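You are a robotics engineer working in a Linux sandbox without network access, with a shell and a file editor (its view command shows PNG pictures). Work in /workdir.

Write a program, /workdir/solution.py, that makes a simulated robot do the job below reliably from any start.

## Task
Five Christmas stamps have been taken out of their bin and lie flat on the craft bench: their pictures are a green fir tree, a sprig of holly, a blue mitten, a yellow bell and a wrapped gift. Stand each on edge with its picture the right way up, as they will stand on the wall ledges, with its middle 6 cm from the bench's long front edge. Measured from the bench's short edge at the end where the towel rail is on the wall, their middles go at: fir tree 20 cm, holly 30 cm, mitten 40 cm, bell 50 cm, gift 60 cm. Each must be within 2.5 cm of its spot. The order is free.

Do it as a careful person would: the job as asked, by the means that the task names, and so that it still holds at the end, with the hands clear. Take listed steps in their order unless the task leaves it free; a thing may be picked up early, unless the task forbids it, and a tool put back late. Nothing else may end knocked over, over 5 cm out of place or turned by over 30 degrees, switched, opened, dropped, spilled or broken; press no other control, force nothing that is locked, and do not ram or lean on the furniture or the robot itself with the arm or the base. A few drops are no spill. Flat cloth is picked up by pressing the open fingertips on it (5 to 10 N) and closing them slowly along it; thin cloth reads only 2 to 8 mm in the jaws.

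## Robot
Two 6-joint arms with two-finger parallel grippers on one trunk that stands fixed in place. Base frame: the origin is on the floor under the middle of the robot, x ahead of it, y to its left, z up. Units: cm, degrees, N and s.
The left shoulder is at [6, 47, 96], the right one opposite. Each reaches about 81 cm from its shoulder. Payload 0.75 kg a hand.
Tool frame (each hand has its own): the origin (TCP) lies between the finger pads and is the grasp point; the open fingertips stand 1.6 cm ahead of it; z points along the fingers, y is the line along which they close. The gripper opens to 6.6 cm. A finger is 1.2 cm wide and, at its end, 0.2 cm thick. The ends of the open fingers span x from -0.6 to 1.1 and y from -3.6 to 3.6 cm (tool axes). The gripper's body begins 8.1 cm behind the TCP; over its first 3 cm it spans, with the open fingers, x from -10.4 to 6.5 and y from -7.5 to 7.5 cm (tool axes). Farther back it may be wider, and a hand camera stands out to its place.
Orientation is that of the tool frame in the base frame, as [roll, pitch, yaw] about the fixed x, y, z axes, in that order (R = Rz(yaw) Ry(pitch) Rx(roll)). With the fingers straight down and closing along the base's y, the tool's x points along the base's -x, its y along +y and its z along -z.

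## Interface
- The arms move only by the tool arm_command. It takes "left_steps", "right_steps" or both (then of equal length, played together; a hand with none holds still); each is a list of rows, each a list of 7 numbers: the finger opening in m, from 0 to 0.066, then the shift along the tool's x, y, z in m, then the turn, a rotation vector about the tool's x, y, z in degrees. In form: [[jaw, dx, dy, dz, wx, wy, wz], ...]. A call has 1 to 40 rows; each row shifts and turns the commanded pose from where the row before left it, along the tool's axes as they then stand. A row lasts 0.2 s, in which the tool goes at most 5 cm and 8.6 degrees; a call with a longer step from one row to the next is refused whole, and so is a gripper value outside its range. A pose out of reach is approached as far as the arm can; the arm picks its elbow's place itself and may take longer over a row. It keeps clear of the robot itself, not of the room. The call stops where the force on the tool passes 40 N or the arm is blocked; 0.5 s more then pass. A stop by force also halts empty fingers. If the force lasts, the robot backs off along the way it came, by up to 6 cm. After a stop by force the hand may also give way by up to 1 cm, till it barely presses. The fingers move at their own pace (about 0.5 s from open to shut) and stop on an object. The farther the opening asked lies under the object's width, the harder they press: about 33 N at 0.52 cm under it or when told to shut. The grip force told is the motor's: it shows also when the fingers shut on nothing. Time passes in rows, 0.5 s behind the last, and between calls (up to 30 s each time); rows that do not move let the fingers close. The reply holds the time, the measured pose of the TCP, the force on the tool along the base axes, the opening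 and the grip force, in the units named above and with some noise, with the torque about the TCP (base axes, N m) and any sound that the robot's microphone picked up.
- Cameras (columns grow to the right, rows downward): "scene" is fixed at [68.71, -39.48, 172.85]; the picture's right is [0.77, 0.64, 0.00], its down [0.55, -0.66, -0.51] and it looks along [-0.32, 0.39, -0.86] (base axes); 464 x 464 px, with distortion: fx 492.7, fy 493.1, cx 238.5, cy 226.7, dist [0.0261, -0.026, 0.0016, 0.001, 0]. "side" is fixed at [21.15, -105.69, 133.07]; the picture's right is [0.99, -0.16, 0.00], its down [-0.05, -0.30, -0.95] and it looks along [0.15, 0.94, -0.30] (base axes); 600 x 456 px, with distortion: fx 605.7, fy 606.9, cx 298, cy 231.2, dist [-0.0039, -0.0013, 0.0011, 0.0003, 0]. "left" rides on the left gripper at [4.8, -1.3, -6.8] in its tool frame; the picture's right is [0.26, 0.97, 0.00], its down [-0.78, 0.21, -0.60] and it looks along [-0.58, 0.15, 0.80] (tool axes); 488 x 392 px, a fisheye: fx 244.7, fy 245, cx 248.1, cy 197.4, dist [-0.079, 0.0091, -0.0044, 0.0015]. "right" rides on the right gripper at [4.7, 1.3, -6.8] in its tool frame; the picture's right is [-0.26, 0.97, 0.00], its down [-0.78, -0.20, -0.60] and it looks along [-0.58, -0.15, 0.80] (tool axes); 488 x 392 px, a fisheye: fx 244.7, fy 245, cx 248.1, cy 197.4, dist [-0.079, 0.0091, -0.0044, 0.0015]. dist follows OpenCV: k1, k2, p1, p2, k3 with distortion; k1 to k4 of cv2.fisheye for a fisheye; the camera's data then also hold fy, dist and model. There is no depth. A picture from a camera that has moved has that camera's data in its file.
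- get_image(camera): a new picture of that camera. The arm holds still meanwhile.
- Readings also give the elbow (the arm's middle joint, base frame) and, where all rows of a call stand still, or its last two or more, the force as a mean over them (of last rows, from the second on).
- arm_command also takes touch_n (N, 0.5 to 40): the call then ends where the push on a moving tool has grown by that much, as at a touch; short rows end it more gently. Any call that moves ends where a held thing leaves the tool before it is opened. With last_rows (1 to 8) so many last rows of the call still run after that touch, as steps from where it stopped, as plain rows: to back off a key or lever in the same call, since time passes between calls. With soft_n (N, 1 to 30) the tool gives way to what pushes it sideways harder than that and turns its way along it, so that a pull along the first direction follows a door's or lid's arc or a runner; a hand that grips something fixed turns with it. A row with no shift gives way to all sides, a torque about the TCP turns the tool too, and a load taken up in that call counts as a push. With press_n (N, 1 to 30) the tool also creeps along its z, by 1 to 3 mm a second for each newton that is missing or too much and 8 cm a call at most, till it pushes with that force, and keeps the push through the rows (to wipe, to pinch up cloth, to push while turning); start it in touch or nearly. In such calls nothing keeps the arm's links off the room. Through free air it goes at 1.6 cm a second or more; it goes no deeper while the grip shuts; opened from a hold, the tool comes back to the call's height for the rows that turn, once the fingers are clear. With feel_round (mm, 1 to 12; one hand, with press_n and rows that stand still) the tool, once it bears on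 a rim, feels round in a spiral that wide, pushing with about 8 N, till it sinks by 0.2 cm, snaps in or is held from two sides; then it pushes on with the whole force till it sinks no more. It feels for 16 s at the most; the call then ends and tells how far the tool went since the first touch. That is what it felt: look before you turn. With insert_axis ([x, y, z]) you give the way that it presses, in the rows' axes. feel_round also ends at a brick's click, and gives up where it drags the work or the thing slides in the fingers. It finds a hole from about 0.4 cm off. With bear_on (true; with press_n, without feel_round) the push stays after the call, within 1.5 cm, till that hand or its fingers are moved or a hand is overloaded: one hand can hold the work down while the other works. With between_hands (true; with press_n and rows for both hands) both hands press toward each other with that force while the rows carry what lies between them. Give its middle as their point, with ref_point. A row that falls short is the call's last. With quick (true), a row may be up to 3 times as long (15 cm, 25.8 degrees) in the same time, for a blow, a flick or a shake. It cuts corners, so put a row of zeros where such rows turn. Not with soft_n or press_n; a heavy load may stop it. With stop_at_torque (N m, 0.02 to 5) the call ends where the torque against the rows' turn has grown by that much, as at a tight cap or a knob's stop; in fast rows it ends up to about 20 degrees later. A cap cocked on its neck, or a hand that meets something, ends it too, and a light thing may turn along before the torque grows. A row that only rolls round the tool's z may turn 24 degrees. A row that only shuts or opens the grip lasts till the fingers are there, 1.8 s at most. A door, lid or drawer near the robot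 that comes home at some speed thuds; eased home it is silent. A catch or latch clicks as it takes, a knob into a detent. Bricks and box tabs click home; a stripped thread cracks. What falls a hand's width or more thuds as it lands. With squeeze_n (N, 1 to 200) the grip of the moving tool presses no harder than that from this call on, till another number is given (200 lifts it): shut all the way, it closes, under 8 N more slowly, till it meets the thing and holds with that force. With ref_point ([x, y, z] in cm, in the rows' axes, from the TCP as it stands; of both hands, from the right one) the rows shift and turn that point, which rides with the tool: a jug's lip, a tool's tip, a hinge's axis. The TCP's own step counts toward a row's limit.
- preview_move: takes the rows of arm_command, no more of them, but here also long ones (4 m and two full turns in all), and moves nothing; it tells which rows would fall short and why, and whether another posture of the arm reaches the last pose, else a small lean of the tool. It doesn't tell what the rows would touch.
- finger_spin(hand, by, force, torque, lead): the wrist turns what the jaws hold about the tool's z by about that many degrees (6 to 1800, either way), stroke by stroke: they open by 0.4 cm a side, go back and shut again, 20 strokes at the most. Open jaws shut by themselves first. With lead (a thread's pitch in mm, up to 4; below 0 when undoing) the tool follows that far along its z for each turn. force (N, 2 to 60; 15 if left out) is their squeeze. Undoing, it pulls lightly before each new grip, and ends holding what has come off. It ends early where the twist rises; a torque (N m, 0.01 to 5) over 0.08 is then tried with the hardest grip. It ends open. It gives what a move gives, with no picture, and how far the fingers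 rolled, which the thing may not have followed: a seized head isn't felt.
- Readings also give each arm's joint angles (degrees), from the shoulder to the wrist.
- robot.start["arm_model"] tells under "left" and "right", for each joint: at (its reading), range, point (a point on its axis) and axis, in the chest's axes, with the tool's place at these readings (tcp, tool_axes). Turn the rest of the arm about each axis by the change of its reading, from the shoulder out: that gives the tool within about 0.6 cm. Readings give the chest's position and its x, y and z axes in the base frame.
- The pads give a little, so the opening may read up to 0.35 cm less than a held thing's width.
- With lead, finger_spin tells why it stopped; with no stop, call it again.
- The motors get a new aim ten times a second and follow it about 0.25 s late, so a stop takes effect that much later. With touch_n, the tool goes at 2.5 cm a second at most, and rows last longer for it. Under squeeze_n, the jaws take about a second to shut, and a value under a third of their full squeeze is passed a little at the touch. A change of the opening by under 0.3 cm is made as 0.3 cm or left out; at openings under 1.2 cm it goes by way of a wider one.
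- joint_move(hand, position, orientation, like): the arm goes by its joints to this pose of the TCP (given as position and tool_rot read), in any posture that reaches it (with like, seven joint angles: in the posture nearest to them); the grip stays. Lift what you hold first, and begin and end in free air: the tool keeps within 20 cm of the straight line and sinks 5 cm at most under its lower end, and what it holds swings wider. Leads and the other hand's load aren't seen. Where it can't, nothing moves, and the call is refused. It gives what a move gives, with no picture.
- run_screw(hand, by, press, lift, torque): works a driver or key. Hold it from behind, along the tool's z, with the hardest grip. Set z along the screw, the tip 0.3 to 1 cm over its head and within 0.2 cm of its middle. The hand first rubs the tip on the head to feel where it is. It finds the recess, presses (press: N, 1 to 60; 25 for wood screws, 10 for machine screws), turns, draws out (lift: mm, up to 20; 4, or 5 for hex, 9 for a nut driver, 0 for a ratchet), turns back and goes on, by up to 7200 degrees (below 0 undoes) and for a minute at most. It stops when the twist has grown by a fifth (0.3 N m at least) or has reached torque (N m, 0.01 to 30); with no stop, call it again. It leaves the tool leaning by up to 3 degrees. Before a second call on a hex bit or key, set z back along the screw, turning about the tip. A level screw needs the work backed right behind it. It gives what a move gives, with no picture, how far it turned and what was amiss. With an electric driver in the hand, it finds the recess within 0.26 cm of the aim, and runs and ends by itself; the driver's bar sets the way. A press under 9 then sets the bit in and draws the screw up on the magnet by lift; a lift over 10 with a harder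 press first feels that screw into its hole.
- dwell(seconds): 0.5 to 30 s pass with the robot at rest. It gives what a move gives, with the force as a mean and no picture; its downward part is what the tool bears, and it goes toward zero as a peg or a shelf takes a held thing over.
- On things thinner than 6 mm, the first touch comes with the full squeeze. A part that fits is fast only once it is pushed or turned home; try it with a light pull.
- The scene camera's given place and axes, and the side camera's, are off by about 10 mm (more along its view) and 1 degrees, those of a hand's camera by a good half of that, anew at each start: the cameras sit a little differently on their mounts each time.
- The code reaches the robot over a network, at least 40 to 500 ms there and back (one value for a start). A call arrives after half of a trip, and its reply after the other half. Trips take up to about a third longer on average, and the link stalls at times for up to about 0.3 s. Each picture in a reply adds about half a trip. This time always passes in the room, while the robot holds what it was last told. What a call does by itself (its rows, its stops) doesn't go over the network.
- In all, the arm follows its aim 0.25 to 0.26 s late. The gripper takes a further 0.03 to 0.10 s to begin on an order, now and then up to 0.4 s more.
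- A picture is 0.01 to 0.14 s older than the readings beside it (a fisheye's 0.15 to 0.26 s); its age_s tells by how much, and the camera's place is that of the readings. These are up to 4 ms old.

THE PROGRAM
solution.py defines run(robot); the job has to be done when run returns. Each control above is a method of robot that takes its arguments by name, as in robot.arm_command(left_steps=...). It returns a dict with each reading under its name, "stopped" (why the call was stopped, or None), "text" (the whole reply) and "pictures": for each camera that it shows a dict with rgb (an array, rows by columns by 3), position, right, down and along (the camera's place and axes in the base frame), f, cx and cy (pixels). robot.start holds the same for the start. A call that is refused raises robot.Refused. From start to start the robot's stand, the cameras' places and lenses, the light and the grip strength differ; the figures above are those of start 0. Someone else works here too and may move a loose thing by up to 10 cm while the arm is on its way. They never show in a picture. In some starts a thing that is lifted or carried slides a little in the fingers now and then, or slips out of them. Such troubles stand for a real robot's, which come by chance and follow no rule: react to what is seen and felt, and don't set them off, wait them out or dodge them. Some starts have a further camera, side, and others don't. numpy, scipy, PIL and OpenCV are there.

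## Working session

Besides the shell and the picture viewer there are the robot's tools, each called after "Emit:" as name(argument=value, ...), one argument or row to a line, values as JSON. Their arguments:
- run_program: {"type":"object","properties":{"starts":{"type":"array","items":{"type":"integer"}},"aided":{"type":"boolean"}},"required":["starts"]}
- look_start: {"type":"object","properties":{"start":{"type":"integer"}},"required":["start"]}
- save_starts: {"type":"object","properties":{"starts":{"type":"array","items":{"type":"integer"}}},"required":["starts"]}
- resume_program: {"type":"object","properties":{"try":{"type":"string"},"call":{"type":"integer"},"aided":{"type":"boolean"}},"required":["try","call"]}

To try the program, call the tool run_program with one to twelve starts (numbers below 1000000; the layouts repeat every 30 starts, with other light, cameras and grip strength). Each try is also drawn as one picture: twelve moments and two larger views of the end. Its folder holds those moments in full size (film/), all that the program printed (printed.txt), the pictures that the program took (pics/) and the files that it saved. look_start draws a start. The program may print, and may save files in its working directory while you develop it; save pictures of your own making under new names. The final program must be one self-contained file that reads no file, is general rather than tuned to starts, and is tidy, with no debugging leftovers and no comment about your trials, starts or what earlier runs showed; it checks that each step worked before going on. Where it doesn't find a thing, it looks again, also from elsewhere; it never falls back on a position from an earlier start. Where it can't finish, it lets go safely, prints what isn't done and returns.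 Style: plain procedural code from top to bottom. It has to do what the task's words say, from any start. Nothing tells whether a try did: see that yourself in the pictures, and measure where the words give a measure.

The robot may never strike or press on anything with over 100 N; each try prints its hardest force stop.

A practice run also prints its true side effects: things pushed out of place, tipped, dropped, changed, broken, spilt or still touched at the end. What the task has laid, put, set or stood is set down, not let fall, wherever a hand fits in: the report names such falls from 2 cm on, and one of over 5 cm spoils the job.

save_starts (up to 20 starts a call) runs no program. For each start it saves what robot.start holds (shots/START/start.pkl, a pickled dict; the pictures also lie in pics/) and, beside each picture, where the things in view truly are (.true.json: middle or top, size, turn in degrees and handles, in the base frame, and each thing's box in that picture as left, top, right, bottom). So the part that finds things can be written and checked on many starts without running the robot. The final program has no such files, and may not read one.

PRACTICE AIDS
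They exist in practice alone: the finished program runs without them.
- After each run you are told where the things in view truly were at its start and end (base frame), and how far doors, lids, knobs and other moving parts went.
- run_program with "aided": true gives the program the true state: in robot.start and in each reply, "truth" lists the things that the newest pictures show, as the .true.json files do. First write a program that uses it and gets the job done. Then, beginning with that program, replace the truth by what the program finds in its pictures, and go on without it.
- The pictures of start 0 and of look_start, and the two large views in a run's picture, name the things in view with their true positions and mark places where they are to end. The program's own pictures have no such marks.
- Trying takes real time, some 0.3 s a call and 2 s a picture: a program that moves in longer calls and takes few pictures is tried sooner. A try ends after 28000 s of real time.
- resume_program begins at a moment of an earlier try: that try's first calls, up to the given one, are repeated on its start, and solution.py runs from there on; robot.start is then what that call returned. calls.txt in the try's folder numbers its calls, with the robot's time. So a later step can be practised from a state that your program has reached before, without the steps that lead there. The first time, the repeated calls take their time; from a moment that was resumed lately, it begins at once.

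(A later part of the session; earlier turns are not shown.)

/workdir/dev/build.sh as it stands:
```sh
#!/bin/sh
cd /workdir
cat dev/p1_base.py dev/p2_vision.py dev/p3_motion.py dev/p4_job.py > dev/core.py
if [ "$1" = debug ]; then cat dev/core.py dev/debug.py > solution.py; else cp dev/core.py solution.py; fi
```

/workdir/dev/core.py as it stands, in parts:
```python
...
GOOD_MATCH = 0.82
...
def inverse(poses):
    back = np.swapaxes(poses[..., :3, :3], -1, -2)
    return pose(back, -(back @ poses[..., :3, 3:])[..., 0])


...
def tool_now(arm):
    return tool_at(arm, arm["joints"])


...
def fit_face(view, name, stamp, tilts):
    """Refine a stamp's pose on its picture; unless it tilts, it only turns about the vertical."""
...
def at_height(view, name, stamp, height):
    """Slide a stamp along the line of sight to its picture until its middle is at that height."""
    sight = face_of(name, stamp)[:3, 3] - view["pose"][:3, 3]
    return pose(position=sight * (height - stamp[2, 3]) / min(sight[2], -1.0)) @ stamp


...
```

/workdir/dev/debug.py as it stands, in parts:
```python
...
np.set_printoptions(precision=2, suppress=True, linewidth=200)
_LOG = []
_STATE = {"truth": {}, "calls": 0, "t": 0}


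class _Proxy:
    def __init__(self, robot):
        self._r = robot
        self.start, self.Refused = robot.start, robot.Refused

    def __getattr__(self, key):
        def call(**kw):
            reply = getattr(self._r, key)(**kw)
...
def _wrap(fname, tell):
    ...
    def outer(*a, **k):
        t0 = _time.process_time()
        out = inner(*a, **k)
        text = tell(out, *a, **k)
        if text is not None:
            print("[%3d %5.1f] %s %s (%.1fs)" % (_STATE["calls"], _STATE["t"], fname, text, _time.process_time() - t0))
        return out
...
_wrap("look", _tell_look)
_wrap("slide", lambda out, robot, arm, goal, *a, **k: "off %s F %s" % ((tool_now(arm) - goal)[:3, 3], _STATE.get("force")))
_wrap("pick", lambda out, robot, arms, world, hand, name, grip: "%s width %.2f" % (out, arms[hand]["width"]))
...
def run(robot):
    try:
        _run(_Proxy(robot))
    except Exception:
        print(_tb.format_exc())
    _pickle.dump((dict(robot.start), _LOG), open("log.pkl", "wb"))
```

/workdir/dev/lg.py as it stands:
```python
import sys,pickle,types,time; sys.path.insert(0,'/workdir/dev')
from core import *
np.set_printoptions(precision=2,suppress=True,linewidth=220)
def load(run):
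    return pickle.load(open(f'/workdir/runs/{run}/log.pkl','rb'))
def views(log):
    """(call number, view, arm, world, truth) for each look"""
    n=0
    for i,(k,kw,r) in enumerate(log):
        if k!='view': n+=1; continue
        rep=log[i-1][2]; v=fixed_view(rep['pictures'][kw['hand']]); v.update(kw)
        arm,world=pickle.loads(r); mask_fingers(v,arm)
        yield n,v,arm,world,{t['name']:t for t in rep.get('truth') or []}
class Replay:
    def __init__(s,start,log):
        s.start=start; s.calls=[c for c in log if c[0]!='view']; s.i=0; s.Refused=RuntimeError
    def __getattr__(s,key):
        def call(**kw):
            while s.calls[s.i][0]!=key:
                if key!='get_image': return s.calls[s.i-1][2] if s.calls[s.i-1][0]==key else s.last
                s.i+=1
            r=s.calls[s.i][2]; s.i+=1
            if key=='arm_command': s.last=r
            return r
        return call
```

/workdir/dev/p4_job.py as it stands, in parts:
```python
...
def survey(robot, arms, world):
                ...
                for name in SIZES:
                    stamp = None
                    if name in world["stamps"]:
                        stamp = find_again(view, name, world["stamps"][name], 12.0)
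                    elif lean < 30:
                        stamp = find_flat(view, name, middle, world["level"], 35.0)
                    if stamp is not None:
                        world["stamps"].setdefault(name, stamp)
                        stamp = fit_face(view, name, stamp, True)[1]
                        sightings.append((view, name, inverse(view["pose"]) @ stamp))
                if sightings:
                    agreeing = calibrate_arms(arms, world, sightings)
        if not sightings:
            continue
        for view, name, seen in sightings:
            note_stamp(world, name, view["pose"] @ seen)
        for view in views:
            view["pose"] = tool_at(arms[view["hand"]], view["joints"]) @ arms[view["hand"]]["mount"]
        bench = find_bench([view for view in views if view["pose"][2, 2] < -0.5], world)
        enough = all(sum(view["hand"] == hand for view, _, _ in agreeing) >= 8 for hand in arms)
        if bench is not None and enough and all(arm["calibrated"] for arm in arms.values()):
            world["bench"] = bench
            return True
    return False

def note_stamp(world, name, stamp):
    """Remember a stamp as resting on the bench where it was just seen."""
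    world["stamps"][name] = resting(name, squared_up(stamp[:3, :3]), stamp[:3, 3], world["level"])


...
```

View /workdir/view/inhand.png

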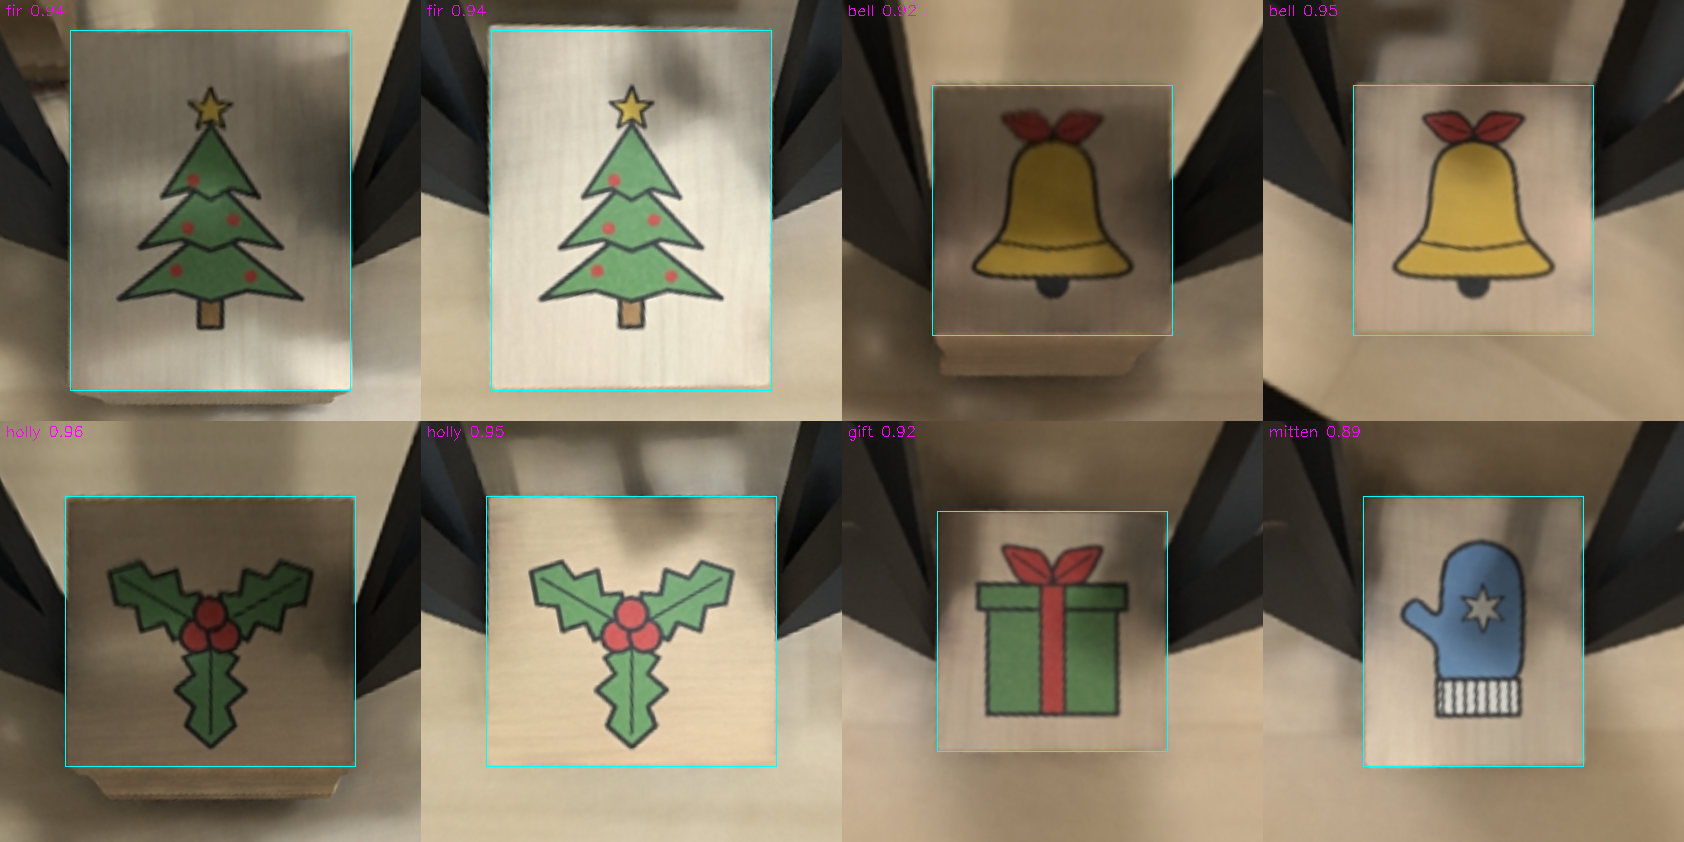

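View /workdir/view/inhand_raw.png

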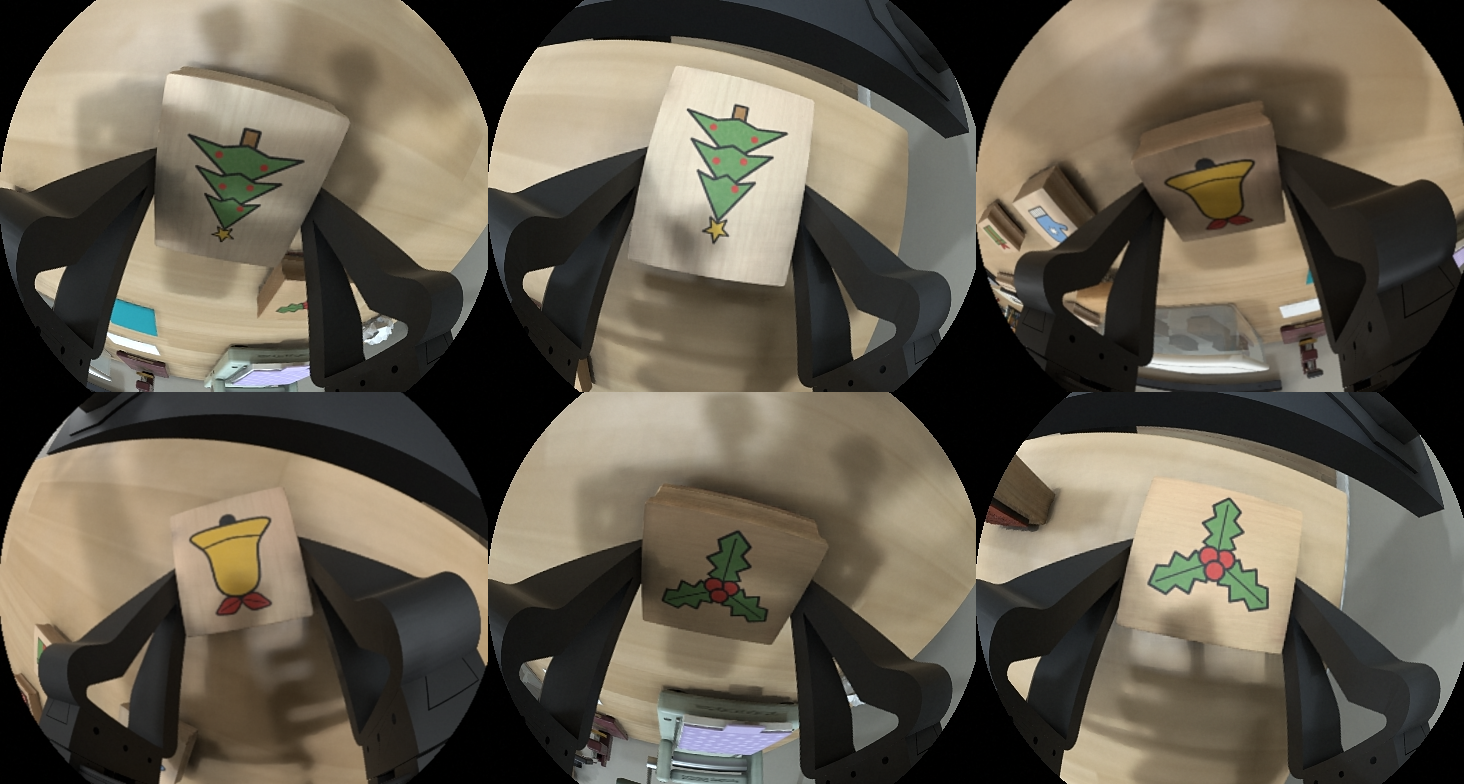

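```bash
cd /workdir && python - <<'EOF'
import re
p='dev/p4_job.py'; s=open(p).read()
s=s.replace("""                        stamp = fit_face(view, name, stamp, True)[1]
                        sightings.append((view, name, inverse(view["pose"]) @ stamp))
""","""                        score, tilted = fit_face(view, name, stamp, True)
                        sightings.append((view, name, inverse(view["pose"]) @ (tilted if score > GOOD_MATCH else stamp)))
""")
s=s.replace("""            note_stamp(world, name, view["pose"] @ seen)
""","""            note_stamp(world, name, at_height(view, name, view["pose"] @ seen, world["stamps"][name][2, 3]))
""")
open(p,'w').write(s)
p='dev/debug.py'; s=open(p).read()
s=s.replace('''_wrap("slide", lambda out, robot, arm, goal, *a, **k: "off %s F %s" % ((tool_now(arm) - goal)[:3, 3], _STATE.get("force")))''','''_wrap("slide", lambda out, robot, arm, goal, *a, **k: "off %s F %s" % ((tool_now(arm) - goal)[:3, 3], _STATE.get("force")))''')
s=s.replace('''    _pickle.dump((dict(robot.start), _LOG), open("log.pkl", "wb"))''','''    _pickle.dump((dict(robot.start), _LOG), open("log.pkl", "wb"))
    open("trace.txt", "w").write("\\n".join(_TRACE) + "\\n")''')
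s=s.replace('''            print("[%3d %5.1f] %s %s (%.1fs)" % (_STATE["calls"], _STATE["t"], fname, text, _time.process_time() - t0))''','''            _TRACE.append("[%3d %5.1f] %s %s (%.1fs)" % (_STATE["calls"], _STATE["t"], fname, text, _time.process_time() - t0))''')
s=s.replace('''_LOG = []
''','''_LOG = []
_TRACE = []
_print = print


def print(text):
    _TRACE.append("[%3d %5.1f] >>> %s" % (_STATE["calls"], _STATE["t"], text))
    _print("[%3d] %s" % (_STATE["calls"], text))


''')
open(p,'w').write(s)
EOF
sh dev/build.sh debug
```

```text
(no output)
```

Emit:
run_program(
  starts=[0,1,3,4,5,6],
  aided=true,
)

```text
start 0: the program ran to its end; ended at 494 s after 207 calls; force stops 0; side effects: none; picture: runs/006_start0/film.png
truly, at the start (base frame, cm): fir stamp middle [56.2, 7.0, 87.2], turned -97.0 degrees; holly stamp middle [57.5, 17.9, 87.2], turned -97.0 degrees; mitten stamp middle [53.7, -14.9, 87.2], turned -97.0 degrees; bell stamp middle [54.8, -3.9, 87.2], turned -97.0 degrees; gift stamp middle [52.2, -25.8, 87.2], turned -97.0 degrees; stamp brush middle [64.1, -19.1, 87.7], turned -89.0 degrees
truly, at the end (base frame, cm): fir stamp middle [44.2, 21.2, 89.6], turned -94.0 degrees; craft bench top [65.7, -66.6, 86.0], turned -97.0 degrees; holly stamp middle [43.1, 11.2, 88.7], turned -96.0 degrees; mitten stamp middle [41.9, 1.4, 88.7], turned -96.0 degrees; bell stamp middle [40.7, -8.6, 88.5], turned -96.0 degrees; gift stamp middle [39.7, -18.5, 88.4], turned -96.0 degrees; greeting stamp middle [61.7, -49.0, 87.2], turned -101.0 degrees; leaf stamp middle [62.3, -35.0, 87.2], turned -87.0 degrees
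truly, parts that move: embossing plate turns from -1 (shut) to 98 (open) degrees: -1 at the start, -1 to -1 on the way, -1 at the end; press bed slides from 0 (shut) to 200 (open) mm: 0 at the start, 0 to 0 on the way, 0 at the end; top paper cabinet drawer slides from 0 (shut) to 605 (open) mm: 0 at the start, 0 to 0 on the way, 0 at the end; press crank turns from 0 (shut) to 1440 (open) degrees: 0 at the start, 0 to 0 on the way, 0 at the end; second paper cabinet drawer slides from 0 (shut) to 605 (open) mm: 0 at the start, 0 to 0 on the way, 0 at the end; press roller turns from 0 (shut) to 360 (open) degrees: 0 at the start, 0 to 0 on the way, 0 at the end
[123] The grip on the holly stamp failed.
[207] All five stamps stand on their spots.

start 1: the program ran to its end; ended at 377 s after 154 calls; force stops 0; side effects: none; picture: runs/006_start1/film.png
truly, at the start (base frame, cm): fir stamp middle [40.1, 4.3, 87.2], turned -91.0 degrees; holly stamp middle [40.3, 15.3, 87.2], turned -91.0 degrees; mitten stamp middle [40.0, -17.7, 87.2], turned -91.0 degrees; bell stamp middle [39.9, -6.7, 87.2], turned -91.0 degrees; gift stamp middle [39.6, -28.7, 87.2], turned -91.0 degrees; stamp brush middle [50.8, -20.8, 87.7], turned -83.0 degrees; leaf stamp middle [50.6, -36.8, 87.2], turned -81.0 degrees; small card middle [53.5, 0.7, 86.1], turned -3.0 degrees; button stamp middle [64.8, -24.4, 87.6], turned 7.0 degrees; thanks stamp middle [66.3, -15.9, 87.6], turned 2.0 degrees; daisy stamp middle [61.6, -37.9, 87.2], turned -86.0 degrees; crumpled paper middle [49.8, 30.1, 87.8], turned -91.0 degrees; greeting stamp middle [51.5, -50.8, 87.2], turned -95.0 degrees; bin lid middle [73.8, -20.5, 93.2], turned -1.0 degrees; embossing plate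 middle [60.8, 20.1, 90.3], turned to -1.0 degrees (shut -1.0, open 98.0); small card middle [67.0, -1.4, 86.1], turned -88.0 degrees
truly, at the end (base frame, cm): fir stamp middle [27.0, 16.9, 89.6], turned -88.0 degrees; craft bench top [57.4, -67.8, 86.0], turned -91.0 degrees; holly stamp middle [26.7, 7.0, 88.7], turned -89.0 degrees; mitten stamp middle [26.7, -2.9, 88.7], turned -90.0 degrees; bell stamp middle [26.5, -12.5, 88.5], turned -90.0 degrees; gift stamp middle [26.2, -22.4, 88.4], turned -89.0 degrees; greeting stamp middle [51.5, -50.8, 87.2], turned -95.0 degrees; leaf stamp middle [50.6, -36.8, 87.2], turned -81.0 degrees; crumpled paper middle [49.8, 30.1, 87.8], turned -91.0 degrees; ink pad middle [51.9, -69.8, 86.8], turned -88.0 degrees; star stamp middle [61.5, -47.9, 87.2], turned -103.0 degrees; stamp brush middle [50.8, -20.8, 87.7], turned -83.0 degrees; daisy stamp middle [61.6, -37.9, 87.2], turned -86.0 degrees; snowflake stamp middle [62.5, -57.9, 87.2], turned -83.0 degrees
truly, parts that move: embossing plate turns from -1 (shut) to 98 (open) degrees: -1 at the start, -1 to -1 on the way, -1 at the end; top paper cabinet drawer slides from 0 (shut) to 605 (open) mm: 0 at the start, 0 to 0 on the way, 0 at the end; press bed slides from 0 (shut) to 200 (open) mm: 0 at the start, 0 to 0 on the way, 0 at the end; press crank turns from 0 (shut) to 1440 (open) degrees: 0 at the start, 0 to 0 on the way, 0 at the end; second paper cabinet drawer slides from 0 (shut) to 605 (open) mm: 0 at the start, 0 to 0 on the way, 0 at the end; press roller turns from 0 (shut) to 360 (open) degrees: 0 at the start, 0 to 0 on the way, 0 at the end
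[154] All five stamps stand on their spots.

start 3: the program ran to its end; ended at 379 s after 146 calls; force stops 0; side effects: none; picture: runs/006_start3/film.png
truly, at the start (base frame, cm): fir stamp middle [44.8, -6.5, 87.2], turned -96.0 degrees; holly stamp middle [46.0, 4.4, 87.2], turned -96.0 degrees; mitten stamp middle [42.8, -28.5, 87.2], turned -96.0 degrees; bell stamp middle [43.7, -17.5, 87.2], turned -96.0 degrees; gift stamp middle [41.4, -39.4, 87.2], turned -96.0 degrees; stamp brush middle [53.3, -32.5, 87.7], turned -88.0 degrees; leaf stamp middle [51.7, -48.4, 87.2], turned -86.0 degrees; greeting stamp middle [51.4, -62.4, 87.2], turned -100.0 degrees; daisy stamp middle [62.6, -50.5, 87.2], turned -91.0 degrees; star stamp middle [61.6, -60.4, 87.2], turned -108.0 degrees; thanks stamp middle [69.2, -29.0, 87.6], turned -3.0 degrees; small card middle [57.8, -11.3, 86.1], turned -8.0 degrees; bin lid middle [76.2, -34.2, 93.2], turned -6.0 degrees
truly, at the end (base frame, cm): fir stamp middle [32.6, 7.4, 89.6], turned -91.0 degrees; holly stamp middle [31.8, -2.6, 88.7], turned -95.0 degrees; mitten stamp middle [30.8, -12.0, 88.7], turned -94.0 degrees; bell stamp middle [29.8, -22.3, 88.5], turned -94.0 degrees; gift stamp middle [29.0, -32.3, 88.4], turned -94.0 degrees; leaf stamp middle [51.7, -48.4, 87.2], turned -86.0 degrees; greeting stamp middle [51.4, -62.4, 87.2], turned -100.0 degrees; stamp brush middle [53.3, -32.5, 87.7], turned -88.0 degrees; daisy stamp middle [62.6, -50.5, 87.2], turned -91.0 degrees; star stamp middle [61.6, -60.4, 87.2], turned -108.0 degrees
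truly, parts that move: embossing plate turns from -1 (shut) to 98 (open) degrees: -1 at the start, -1 to -1 on the way, -1 at the end; press bed slides from 0 (shut) to 200 (open) mm: 0 at the start, 0 to 0 on the way, 0 at the end; top paper cabinet drawer slides from 0 (shut) to 605 (open) mm: 0 at the start, 0 to 0 on the way, 0 at the end; second paper cabinet drawer slides from 0 (shut) to 605 (open) mm: 0 at the start, 0 to 0 on the way, 0 at the end; press crank turns from 0 (shut) to 1440 (open) degrees: 0 at the start, 0 to 0 on the way, 0 at the end; press roller turns from 0 (shut) to 360 (open) degrees: 0 at the start, 0 to 0 on the way, 0 at the end; third paper cabinet drawer slides from 0 (shut) to 605 (open) mm: 0 at the start, 0 to 0 on the way, 0 at the end
[146] All five stamps stand on their spots.

start 4: the program ran to its end; ended at 401 s after 151 calls; force stops 0; side effects: none; picture: runs/006_start4/film.png
truly, at the start (base frame, cm): fir stamp middle [43.0, 14.6, 87.2], turned -86.0 degrees; craft bench top [66.4, -55.8, 86.0], turned -86.0 degrees; holly stamp middle [42.2, 25.6, 87.2], turned -86.0 degrees; mitten stamp middle [44.8, -7.3, 87.2], turned -86.0 degrees; bell stamp middle [43.7, 3.6, 87.2], turned -86.0 degrees; gift stamp middle [45.3, -18.3, 87.2], turned -86.0 degrees; stamp brush middle [55.8, -9.5, 87.7], turned -78.0 degrees; small card middle [56.6, 12.2, 86.1], turned 2.0 degrees; crumpled paper middle [50.4, 41.1, 87.8], turned -86.0 degrees; embossing plate middle [62.2, 32.2, 90.3], turned to -1.0 degrees (shut -1.0, open 98.0); press bed middle [63.0, 32.2, 89.5], slid to 0.0 (shut 0.0, open 20.0); leaf stamp middle [57.0, -25.4, 87.2], turned -76.0 degrees; top paper cabinet drawer middle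 [56.1, 26.2, 75.6], slid to 0.0 (shut 0.0, open 60.5); press crank middle [74.3, 23.1, 96.6], turned to 0.0 degrees (shut 0.0, open 1440.0); small card middle [70.2, 11.2, 86.1], turned -83.0 degrees; button stamp middle [70.0, -11.9, 87.6], turned 12.0 degrees
truly, at the end (base frame, cm): fir stamp middle [28.5, 26.1, 89.6], turned -81.0 degrees; craft bench top [66.4, -55.8, 86.0], turned -86.0 degrees; holly stamp middle [29.2, 16.3, 88.7], turned -85.0 degrees; mitten stamp middle [30.0, 6.5, 88.7], turned -85.0 degrees; bell stamp middle [30.8, -3.7, 88.5], turned -86.0 degrees; gift stamp middle [31.5, -13.2, 88.4], turned -84.0 degrees; crumpled paper middle [50.4, 41.1, 87.8], turned -86.0 degrees; greeting stamp middle [59.1, -39.3, 87.2], turned -90.0 degrees; embossing plate middle [62.2, 32.2, 90.3], turned to -1.0 degrees (shut -1.0, open 98.0); ink pad middle [61.1, -58.2, 86.8], turned -83.0 degrees; press bed middle [63.0, 32.2, 89.5], slid to 0.0 (shut 0.0, open 20.0); leaf stamp middle [57.0, -25.4, 87.2], turned -76.0 degrees
truly, parts that move: embossing plate turns from -1 (shut) to 98 (open) degrees: -1 at the start, -1 to -1 on the way, -1 at the end; press bed slides from 0 (shut) to 200 (open) mm: 0 at the start, 0 to 0 on the way, 0 at the end; top paper cabinet drawer slides from 0 (shut) to 605 (open) mm: 0 at the start, 0 to 0 on the way, 0 at the end; press crank turns from 0 (shut) to 1440 (open) degrees: 0 at the start, 0 to 0 on the way, 0 at the end; second paper cabinet drawer slides from 0 (shut) to 605 (open) mm: 0 at the start, 0 to 0 on the way, 0 at the end; press roller turns from 0 (shut) to 360 (open) degrees: 0 at the start, 0 to 0 on the way, 0 at the end
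[151] All five stamps stand on their spots.

start 5: the program ran to its end; ended at 422 s after 179 calls; force stops 0; side effects: none; picture: runs/006_start5/film.png
truly, at the start (base frame, cm): fir stamp middle [43.5, 1.8, 87.2], turned -87.0 degrees; holly stamp middle [43.1, 12.7, 87.2], turned -87.0 degrees; mitten stamp middle [44.6, -20.2, 87.2], turned -87.0 degrees; bell stamp middle [43.9, -9.2, 87.2], turned -87.0 degrees; gift stamp middle [44.8, -31.2, 87.2], turned -87.0 degrees; stamp brush middle [55.5, -22.7, 87.7], turned -79.0 degrees; small card middle [57.0, -1.1, 86.1], turned 1.0 degrees; leaf stamp middle [56.2, -38.7, 87.2], turned -77.0 degrees; crumpled paper middle [51.8, 28.0, 87.8], turned -87.0 degrees; embossing plate middle [63.3, 18.7, 90.3], turned to -1.0 degrees (shut -1.0, open 98.0); press bed middle [64.1, 18.7, 89.5], slid to 0.0 (shut 0.0, open 20.0); button stamp middle [69.6, -25.6, 87.6], turned 11.0 degrees; thanks stamp middle [70.7, -17.0, 87.6], turned 6.0 degrees; daisy stamp middle [67.2, -39.2, 87.2], turned -82.0 degrees; small card middle [70.6, -2.5, 86.1], turned -84.0 degrees; press crank middle [75.1, 9.2, 96.6], turned to 0.0 degrees (shut 0.0, open 1440.0)
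truly, at the end (base frame, cm): fir stamp middle [29.4, 13.9, 89.6], turned -84.0 degrees; craft bench top [64.6, -69.4, 86.0], turned -87.0 degrees; holly stamp middle [30.0, 3.8, 88.7], turned -88.0 degrees; mitten stamp middle [30.4, -5.7, 88.7], turned -86.0 degrees; bell stamp middle [31.0, -15.7, 88.5], turned -86.0 degrees; gift stamp middle [31.5, -26.0, 88.4], turned -87.0 degrees; leaf stamp middle [56.2, -38.7, 87.2], turned -77.0 degrees; crumpled paper middle [51.8, 28.0, 87.8], turned -87.0 degrees; greeting stamp middle [57.8, -52.7, 87.2], turned -91.0 degrees; stamp brush middle [55.5, -22.7, 87.7], turned -79.0 degrees
truly, parts that move: embossing plate turns from -1 (shut) to 98 (open) degrees: -1 at the start, -1 to -1 on the way, -1 at the end; press bed slides from 0 (shut) to 200 (open) mm: 0 at the start, 0 to 0 on the way, 0 at the end; press crank turns from 0 (shut) to 1440 (open) degrees: 0 at the start, 0 to 0 on the way, 0 at the end; top paper cabinet drawer slides from 0 (shut) to 605 (open) mm: 0 at the start, 0 to 0 on the way, 0 at the end; second paper cabinet drawer slides from 0 (shut) to 605 (open) mm: 0 at the start, 0 to 0 on the way, 0 at the end; press roller turns from 0 (shut) to 360 (open) degrees: 0 at the start, 0 to 0 on the way, 0 at the end; sprung roller bearing slides from 0 (shut) to 3 (open) mm: -0 at the start, -0 to -0 on the way, -0 at the end
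[ 69] The grip on the bell stamp failed.
[179] All five stamps stand on their spots.

start 6: the program ran to its end; ended at 415 s after 170 calls; force stops 0; side effects: none; picture: runs/006_start6/film.png
truly, at the start (base frame, cm): fir stamp middle [44.6, -2.9, 87.2], turned -92.0 degrees; holly stamp middle [45.0, 8.1, 87.2], turned -92.0 degrees; mitten stamp middle [44.1, -24.9, 87.2], turned -92.0 degrees; bell stamp middle [44.2, -13.9, 87.2], turned -92.0 degrees; gift stamp middle [43.5, -35.9, 87.2], turned -92.0 degrees; stamp brush middle [54.8, -28.2, 87.7], turned -84.0 degrees; small card middle [57.9, -6.8, 86.1], turned -4.0 degrees; crumpled paper middle [54.7, 22.7, 87.8], turned -92.0 degrees; leaf stamp middle [54.4, -44.2, 87.2], turned -82.0 degrees; embossing plate middle [65.6, 12.5, 90.3], turned to -1.0 degrees (shut -1.0, open 98.0); press bed middle [66.4, 12.5, 89.5], slid to 0.0 (shut 0.0, open 20.0); top paper cabinet drawer middle [58.9, 7.2, 75.6], slid to 0.0 (shut 0.0, open 60.5)
truly, at the end (base frame, cm): fir stamp middle [31.4, 10.0, 89.6], turned -88.0 degrees; holly stamp middle [31.2, 0.1, 88.7], turned -91.0 degrees; mitten stamp middle [30.7, -9.5, 88.7], turned -91.0 degrees; bell stamp middle [30.8, -19.6, 88.5], turned -91.0 degrees; gift stamp middle [30.4, -29.6, 88.4], turned -90.0 degrees; leaf stamp middle [54.4, -44.2, 87.2], turned -82.0 degrees; greeting stamp middle [55.1, -58.2, 87.2], turned -96.0 degrees; stamp brush middle [54.8, -28.2, 87.7], turned -84.0 degrees; crumpled paper middle [54.7, 22.7, 87.8], turned -92.0 degrees; daisy stamp middle [65.4, -45.5, 87.2], turned -87.0 degrees
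truly, parts that move: embossing plate turns from -1 (shut) to 98 (open) degrees: -1 at the start, -1 to -1 on the way, -1 at the end; press bed slides from 0 (shut) to 200 (open) mm: 0 at the start, 0 to 0 on the way, 0 at the end; top paper cabinet drawer slides from 0 (shut) to 605 (open) mm: 0 at the start, 0 to 0 on the way, 0 at the end; second paper cabinet drawer slides from 0 (shut) to 605 (open) mm: 0 at the start, 0 to 0 on the way, 0 at the end; press crank turns from 0 (shut) to 1440 (open) degrees: 0 at the start, 0 to 0 on the way, 0 at the end; press roller turns from 0 (shut) to 360 (open) degrees: 0 at the start, 0 to 0 on the way, 0 at the end; third paper cabinet drawer slides from 0 (shut) to 605 (open) mm: 0 at the start, 0 to 0 on the way, 0 at the end
[170] All five stamps stand on their spots.
```

```bash
cd /workdir
mkdir -p bak && cp -r dev/p?_*.py bak/ && for s in 0 5; do echo == $s; grep -v "slide\|calibrate_arms" runs/006_start$s/trace.txt | cut -c1-200; done
```

```text
== 0
[  0   0.0] first_look 85.0 {'fir': array([55.26,  7.53]), 'holly': array([56.5 , 18.77]), 'mitten': array([ 53.22, -15.03]), 'bell': array([54.08, -3.73]), 'gift': array([ 51.81, -26.29])} (9.5s)
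[ 26  84.0] survey True bench [40.25 41.94 85.92] yaw -5.98
   {'fir': array([56.18,  7.31]), 'holly': array([57.53, 18.23]), 'mitten': array([ 54.23, -14.78]), 'bell': array([54.99, -3.65]), 'gift': array([ 52.6 , -25.55])}
   [('right', array([ 1.8 ,  0.32, -0.11, -4.37, -1.63, -0.37, -0.06,  0.17,  0.23,  0.29, -0.38, -0.37]), array([-0.15, -0.45,  1.33])), ('left', array([-0.04,  0.27, -0.11,  2.05,  0.77,  0.49,  0.0
[ 26  84.0] plan bell right from [ 19.41 -43.8    1.2 ] up[-0.  0.  1.] lean -45.0 yaw -1.0 to [  7.5 -63.    1.2] up[0. 0. 1.] lean -45.0 yaw -0.0 close[-1.  0.  0.] (0.3s)
[ 33 108.4] pick True width 4.68 (1.0s)
[ 35 110.0] held_pose [0. 0. 0. 0. 0. 0.] UNSEEN w 4.68 (0.0s)
[ 37 116.8] held_pose [0. 0. 0. 0. 0. 0.] UNSEEN w 4.68 (0.0s)
[ 39 119.2] held_pose [0. 0. 0. 0. 0. 0.] UNSEEN w 4.68 (0.0s)
[ 41 121.4] held_pose [0. 0. 0. 0. 0. 0.] UNSEEN w 4.68 (0.0s)
[ 45 128.5] carry bell rests off [-0.15  0.02  0.   -0.    0.    0.72] (0.4s)
[ 45 128.5] plan bell right from [  7.52 -62.85   1.2 ] up[-0. -0.  1.] lean 40.0 yaw 1.0 to [  6.  -50.    2.5] up[0. 1. 0.] lean -50.0 yaw 0.0 close[-1.  0.  0.] (0.0s)
[ 51 142.4] pick True width 4.68 (0.7s)
[ 53 144.1] held_pose [ 0.13  0.01 -0.32 -0.16 -1.63 -0.22] w 4.68 (1.9s)
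[ 55 153.7] held_pose [ 0.12  0.01 -0.31 -0.16 -1.28 -0.19] w 4.68 (1.8s)
[ 57 157.7] held_pose [ 0.13  0.01 -0.31 -0.18 -1.34 -0.2 ] w 4.68 (1.8s)
[ 61 166.6] carry bell rests off [-0.07  0.    0.1  -0.    0.78  0.  ] (6.0s)
[ 61 166.6] plan fir left from [ 19.45 -32.78   1.2 ] up[-0.  0.  1.] lean -40.0 yaw -0.0 to [  7.5 -18.    1.2] up[0. 0. 1.] lean -40.0 yaw 30.0 close[-1.  0.  0.] (0.1s)
[ 73 193.7] pick True width 5.49 (1.0s)
[ 75 195.3] held_pose [0. 0. 0. 0. 0. 0.] UNSEEN w 5.49 (0.0s)
[ 77 200.8] held_pose [0. 0. 0. 0. 0. 0.] UNSEEN w 5.49 (0.0s)
[ 79 203.0] held_pose [0. 0. 0. 0. 0. 0.] UNSEEN w 5.49 (0.0s)
[ 81 205.2] held_pose [0. 0. 0. 0. 0. 0.] UNSEEN w 5.49 (0.0s)
[ 85 212.7] carry fir rests off [ 0.01 -0.02  0.    0.   -0.   -0.27] (0.3s)
[ 85 212.7] plan fir left from [  7.48 -18.02   1.2 ] up[0. 0. 1.] lean 35.0 yaw 30.0 to [  6.  -20.    3.6] up[0. 1. 0.] lean -55.0 yaw 0.0 close[-1.  0.  0.] (0.0s)
[ 91 225.9] pick True width 5.49 (0.5s)
[ 93 227.5] held_pose [ 0.32  0.03 -0.56  2.33  0.17  1.27] w 5.49 (2.1s)
[ 96 240.0] held_pose [ 0.32  0.03 -0.54  2.6   0.24  1.4 ] w 5.49 (2.3s)
[ 98 244.5] held_pose [ 0.32  0.03 -0.54  2.57  0.21  1.39] w 5.49 (2.3s)
[100 248.8] held_pose [ 0.31  0.03 -0.54  2.65  0.27  1.41] w 5.49 (2.2s)
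[104 257.8] carry fir rests off [-0.06  0.    0.14 -0.    2.45 -0.  ] (9.5s)
[104 257.8] plan holly left from [ 19.54 -21.76   1.2 ] up[-0.  0.  1.] lean -20.0 yaw -0.0 to [ 7.5 -8.   1.2] up[0. 0. 1.] lean -20.0 yaw 30.0 close[-1.  0.  0.] (0.3s)
[110 272.4] pick True width 5.70 (0.8s)
[112 274.0] held_pose [-0.    0.03 -0.07  0.09 -0.3  -0.21] w 5.70 (0.6s)
[114 279.8] held_pose [ 0.19  0.01  0.47 -0.51 -0.61 -0.3 ] w 5.67 (0.5s)
[118 287.4] carry holly rests off [ 0.06  0.11  0.    0.   -0.    0.61] (1.3s)
[118 287.4] plan holly left from [ 7.63 -7.99  1.2 ] up[0. 0. 1.] lean 40.0 yaw 31.0 to [  6.  -30.    2.7] up[0. 1. 0.] lean -50.0 yaw 0.0 close[-1.  0.  0.] (0.0s)
[123 298.2] >>> The grip on the holly stamp failed.
[124 301.2] pick False width 6.60 (0.6s)
[124 301.2] plan holly left from [ 7.54 -7.96  1.2 ] up[0. 0. 1.] lean 40.0 yaw 31.0 to [  6.  -30.    2.7] up[0. 1. 0.] lean -50.0 yaw 0.0 close[-1.  0.  0.] (0.0s)
[130 309.2] pick True width 5.70 (0.4s)
[132 310.9] held_pose [ 0.11  0.02 -0.12  0.25 -0.61  0.13] w 5.70 (1.9s)
[134 321.7] held_pose [ 0.11  0.02 -0.12  0.21 -0.69  0.11] w 5.70 (1.9s)
[138 330.6] carry holly rests off [-0.09 -0.   -0.    0.    0.18 -0.  ] (4.2s)
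[138 330.6] plan mitten right from [ 19.55 -54.73   1.2 ] up[-0.  0.  1.] lean -20.0 yaw -0.0 to [  7.5 -68.    1.2] up[0. 0. 1.] lean -20.0 yaw 30.0 close[-1.  0.  0.] (0.3s)
[146 354.7] pick True width 4.29 (1.0s)
[148 356.3] held_pose [0. 0. 0. 0. 0. 0.] UNSEEN w 4.29 (0.6s)
[150 362.7] held_pose [-0.4   0.02 -0.34  0.11  1.85  0.54] w 4.29 (0.3s)
[152 365.3] held_pose [-0.4   0.02 -0.34  0.1   1.83  0.52] w 4.29 (0.3s)
[156 372.6] carry mitten rests off [-0.05  0.04  0.    0.    0.   -0.05] (1.5s)
[156 372.6] plan mitten right from [  7.51 -67.94   1.2 ] up[-0.  0.  1.] lean 30.0 yaw 30.0 to [  6.  -40.    2.7] up[0. 1. 0.] lean -60.0 yaw 0.0 close[-1.  0.  0.] (0.0s)
[162 386.3] pick True width 4.29 (1.0s)
[164 387.9] held_pose [ 0.1   0.01 -0.14 -0.24 -0.66 -0.04] w 4.29 (1.8s)
[167 400.4] held_pose [ 0.1   0.01 -0.14 -0.31 -0.52 -0.03] w 4.29 (2.0s)
[169 404.5] held_pose [ 0.57  0.01  0.15 -0.07  2.23  0.65] w 4.29 (1.9s)
[171 409.0] held_pose [ 0.57  0.01  0.15 -0.04  2.27  0.66] w 4.29 (2.0s)
[173 413.4] held_pose [ 0.57  0.01  0.15 -0.07  2.27  0.65] w 4.29 (1.9s)
[177 421.9] carry mitten rests off [-0.11  0.   -0.1  -0.   -0.14  0.  ] (10.1s)
[177 421.9] plan gift right from [ 19.17 -65.8    1.2 ] up[0. 0. 1.] lean -5.0 yaw 0.0 to [  7.5 -68.    1.2] up[0. 0. 1.] lean -5.0 yaw -0.0 close[-1.  0.  0.] (0.3s)
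[183 436.1] pick True width 4.47 (0.4s)
[185 437.7] held_pose [ 0.02  0.01 -0.17  0.21  0.56 -0.09] w 4.47 (1.3s)
[187 443.2] held_pose [ 0.02  0.01 -0.17  0.17  0.45 -0.05] w 4.47 (1.4s)
[191 451.6] carry gift rests off [-0.11 -0.12  0.   -0.    0.    0.71] (2.8s)
[191 451.6] plan gift right from [  7.38 -67.89   1.2 ] up[-0. -0.  1.] lean 40.0 yaw 1.0 to [  6.  -60.    2.4] up[0. 1. 0.] lean -50.0 yaw 0.0 close[-1.  0.  0.] (0.0s)
[197 463.6] pick True width 4.47 (0.3s)
[199 465.2] held_pose [ 0.18  0.   -0.32 -0.27 -2.19  0.06] w 4.47 (1.8s)
[201 475.0] held_pose [ 0.17  0.   -0.31 -0.22 -2.09  0.1 ] w 4.47 (1.9s)
[205 483.9] carry gift rests off [-0.12  0.   -0.09 -0.    0.57  0.  ] (4.1s)
[207 493.9] >>> All five stamps stand on their spots.
== 5
[  0   0.0] first_look 85.0 {'fir': array([42.85,  2.34]), 'holly': array([42.34, 13.59]), 'mitten': array([ 44.21, -19.99]), 'bell': array([43.36, -8.85]), 'gift': array([ 44.52, -31.13])} (9.9s)
[ 27  86.3] survey True bench [22.39 33.7  85.76] yaw 2.69
   {'fir': array([43.39,  1.72]), 'holly': array([43.02, 12.73]), 'mitten': array([ 44.62, -20.43]), 'bell': array([43.88, -9.32]), 'gift': array([ 44.89, -31.5 ])}
   [('right', array([ 1.54,  0.94, -0.05, -5.88, -0.2 , -1.16,  0.11,  0.27, -0.05, -0.03, -0.88, -1.16]), array([0.31, 0.01, 0.58])), ('left', array([-0.89,  0.65, -0.23,  2.97, -0.03, -1.15,  0.08, 
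[ 27  86.3] plan fir left from [ 19.47 -32.92   1.2 ] up[ 0. -0.  1.] lean -25.0 yaw -0.0 to [  7.5 -23.    1.2] up[0. 0. 1.] lean -25.0 yaw -30.0 close[-1.  0.  0.] (0.2s)
[ 33  99.2] pick True width 5.49 (0.8s)
[ 35 100.8] held_pose [-0.11  0.07 -0.3   0.48  0.06 -0.13] w 5.49 (0.3s)
[ 37 107.0] held_pose [-0.1   0.07 -0.31  0.43  0.04 -0.19] w 5.49 (0.3s)
[ 41 115.3] carry fir rests off [0.04 0.03 0.   0.   0.   0.2 ] (0.8s)
[ 41 115.3] plan fir left from [  7.51 -23.04   1.2 ] up[-0.  0.  1.] lean 25.0 yaw -30.0 to [  6.  -20.    3.6] up[0. 1. 0.] lean -65.0 yaw 0.0 close[-1.  0.  0.] (0.0s)
[ 47 127.5] pick True width 5.49 (0.6s)
[ 49 129.2] held_pose [ 0.08  0.05 -0.31  3.72  0.76  1.51] w 5.49 (1.4s)
[ 52 141.1] held_pose [ 0.08  0.05 -0.31  3.63  0.81  1.47] w 5.49 (1.9s)
[ 56 149.8] carry fir rests off [ 0.    0.   -0.19  0.    2.71 -0.  ] (3.8s)
[ 56 149.8] plan bell right from [ 19.3  -43.79   1.2 ] up[ 0. -0.  1.] lean -10.0 yaw -0.0 to [  7.5 -48.    1.2] up[0. 0. 1.] lean -10.0 yaw 0.0 close[-1.  0.  0.] (0.4s)
[ 69 179.2] >>> The grip on the bell stamp failed.
[ 70 181.8] pick False width 6.60 (2.5s)
[ 70 181.8] plan bell right from [ 19.37 -44.2    1.2 ] up[ 0. -0.  1.] lean -10.0 yaw 0.0 to [  7.5 -48.    1.2] up[0. 0. 1.] lean -10.0 yaw 0.0 close[-1.  0.  0.] (0.4s)
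[ 78 192.2] pick True width 4.68 (1.5s)
[ 80 193.8] held_pose [ 0.13 -0.02 -0.19 -0.43  0.18  0.19] w 4.68 (0.3s)
[ 82 198.1] held_pose [ 0.12 -0.02 -0.17 -0.19  0.64  0.14] w 4.68 (0.6s)
[ 84 200.7] held_pose [ 0.12 -0.02 -0.17 -0.23  0.59  0.13] w 4.68 (0.5s)
[ 88 208.1] carry bell rests off [-0.02  0.2   0.   -0.   -0.   -0.46] (1.7s)
[ 88 208.1] plan bell right from [  7.7  -47.98   1.2 ] up[ 0. -0.  1.] lean 35.0 yaw -0.0 to [  6.  -50.    2.5] up[0. 1. 0.] lean -55.0 yaw 0.0 close[-1.  0.  0.] (0.0s)
[ 96 221.0] pick True width 4.68 (1.3s)
[ 98 222.6] held_pose [ 0.04 -0.02 -0.22 -0.23 -0.85 -0.34] w 4.68 (1.1s)
[100 232.0] held_pose [ 0.04 -0.01 -0.23 -0.07 -1.22 -0.28] w 4.68 (1.2s)
[102 235.3] held_pose [ 0.04 -0.01 -0.23  0.   -1.23 -0.23] w 4.68 (1.2s)
[106 243.3] carry bell rests off [-0.23  0.   -0.02 -0.    0.89 -0.  ] (3.9s)
[106 243.3] plan holly left from [ 19.58 -21.78   1.2 ] up[ 0. -0.  1.] lean -0.0 yaw -0.0 to [ 7.5 -8.   1.2] up[0. 0. 1.] lean -0.0 yaw 0.0 close[-1.  0.  0.] (0.3s)
[114 267.1] pick True width 5.70 (0.6s)
[116 268.7] held_pose [-0.04  0.04 -0.23  0.45  0.33 -0.3 ] w 5.70 (1.3s)
[118 275.7] held_pose [-0.04  0.04 -0.23  0.4   0.38 -0.35] w 5.70 (1.3s)
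[120 279.1] held_pose [-0.04  0.04 -0.23  0.38  0.5  -0.38] w 5.70 (1.4s)
[122 282.4] held_pose [-0.04  0.04 -0.23  0.37  0.42 -0.35] w 5.70 (1.3s)
[126 290.4] carry holly rests off [ 0.01  0.18  0.   -0.   -0.   -0.36] (5.5s)
[126 290.4] plan holly left from [ 7.68 -8.01  1.2 ] up[ 0. -0.  1.] lean 40.0 yaw -0.0 to [  6.  -30.    2.7] up[0. 1. 0.] lean -50.0 yaw 0.0 close[-1.  0.  0.] (0.0s)
[132 300.4] pick True width 5.70 (0.4s)
[134 302.0] held_pose [ 0.12  0.05 -0.21  0.41 -0.33  0.24] w 5.70 (1.6s)
[136 311.7] held_pose [ 0.12  0.04 -0.21  0.52 -0.35  0.31] w 5.70 (1.5s)
[140 319.8] carry holly rests off [ 0.12  0.   -0.28  0.   -0.37  0.  ] (3.4s)
[140 319.8] plan mitten right from [ 19.6  -55.02   1.2 ] up[ 0. -0.  1.] lean 25.0 yaw -0.0 to [  6.  -40.    2.7] up[0. 1. 0.] lean -65.0 yaw 0.0 close[-1.  0.  0.] (0.0s)
[148 343.0] pick True width 4.28 (0.8s)
[150 344.6] held_pose [ 0.06 -0.01 -0.22 -0.01 -0.61  0.27] w 4.28 (1.4s)
[153 355.7] held_pose [ 0.07 -0.01 -0.22  0.25 -0.55  0.46] w 4.28 (1.4s)
[155 359.0] held_pose [ 0.07 -0.01 -0.22  0.3  -0.65  0.45] w 4.28 (1.5s)
[159 367.4] carry mitten rests off [-0.16  0.    0.24 -0.    0.35 -0.  ] (4.7s)
[159 367.4] plan gift right from [ 19.24 -65.7    1.2 ] up[-0.  0.  1.] lean 25.0 yaw 0.0 to [  6.  -60.    2.4] up[0. 1. 0.] lean -65.0 yaw 0.0 close[-1.  0.  0.] (0.0s)
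[166 383.5] pick True width 4.50 (0.3s)
[168 385.1] held_pose [ 0.11 -0.03 -0.36 -0.24 -2.42 -0.36] w 4.50 (1.3s)
[171 398.5] held_pose [ 0.11 -0.03 -0.36  0.08 -2.54 -0.2 ] w 4.50 (1.4s)
[173 401.8] held_pose [ 0.11 -0.03 -0.36  0.12 -2.6  -0.21] w 4.50 (1.4s)
[177 410.1] carry gift rests off [ 0.06  0.    0.17 -0.    0.22 -0.  ] (4.5s)
[179 422.3] >>> All five stamps stand on their spots.
```

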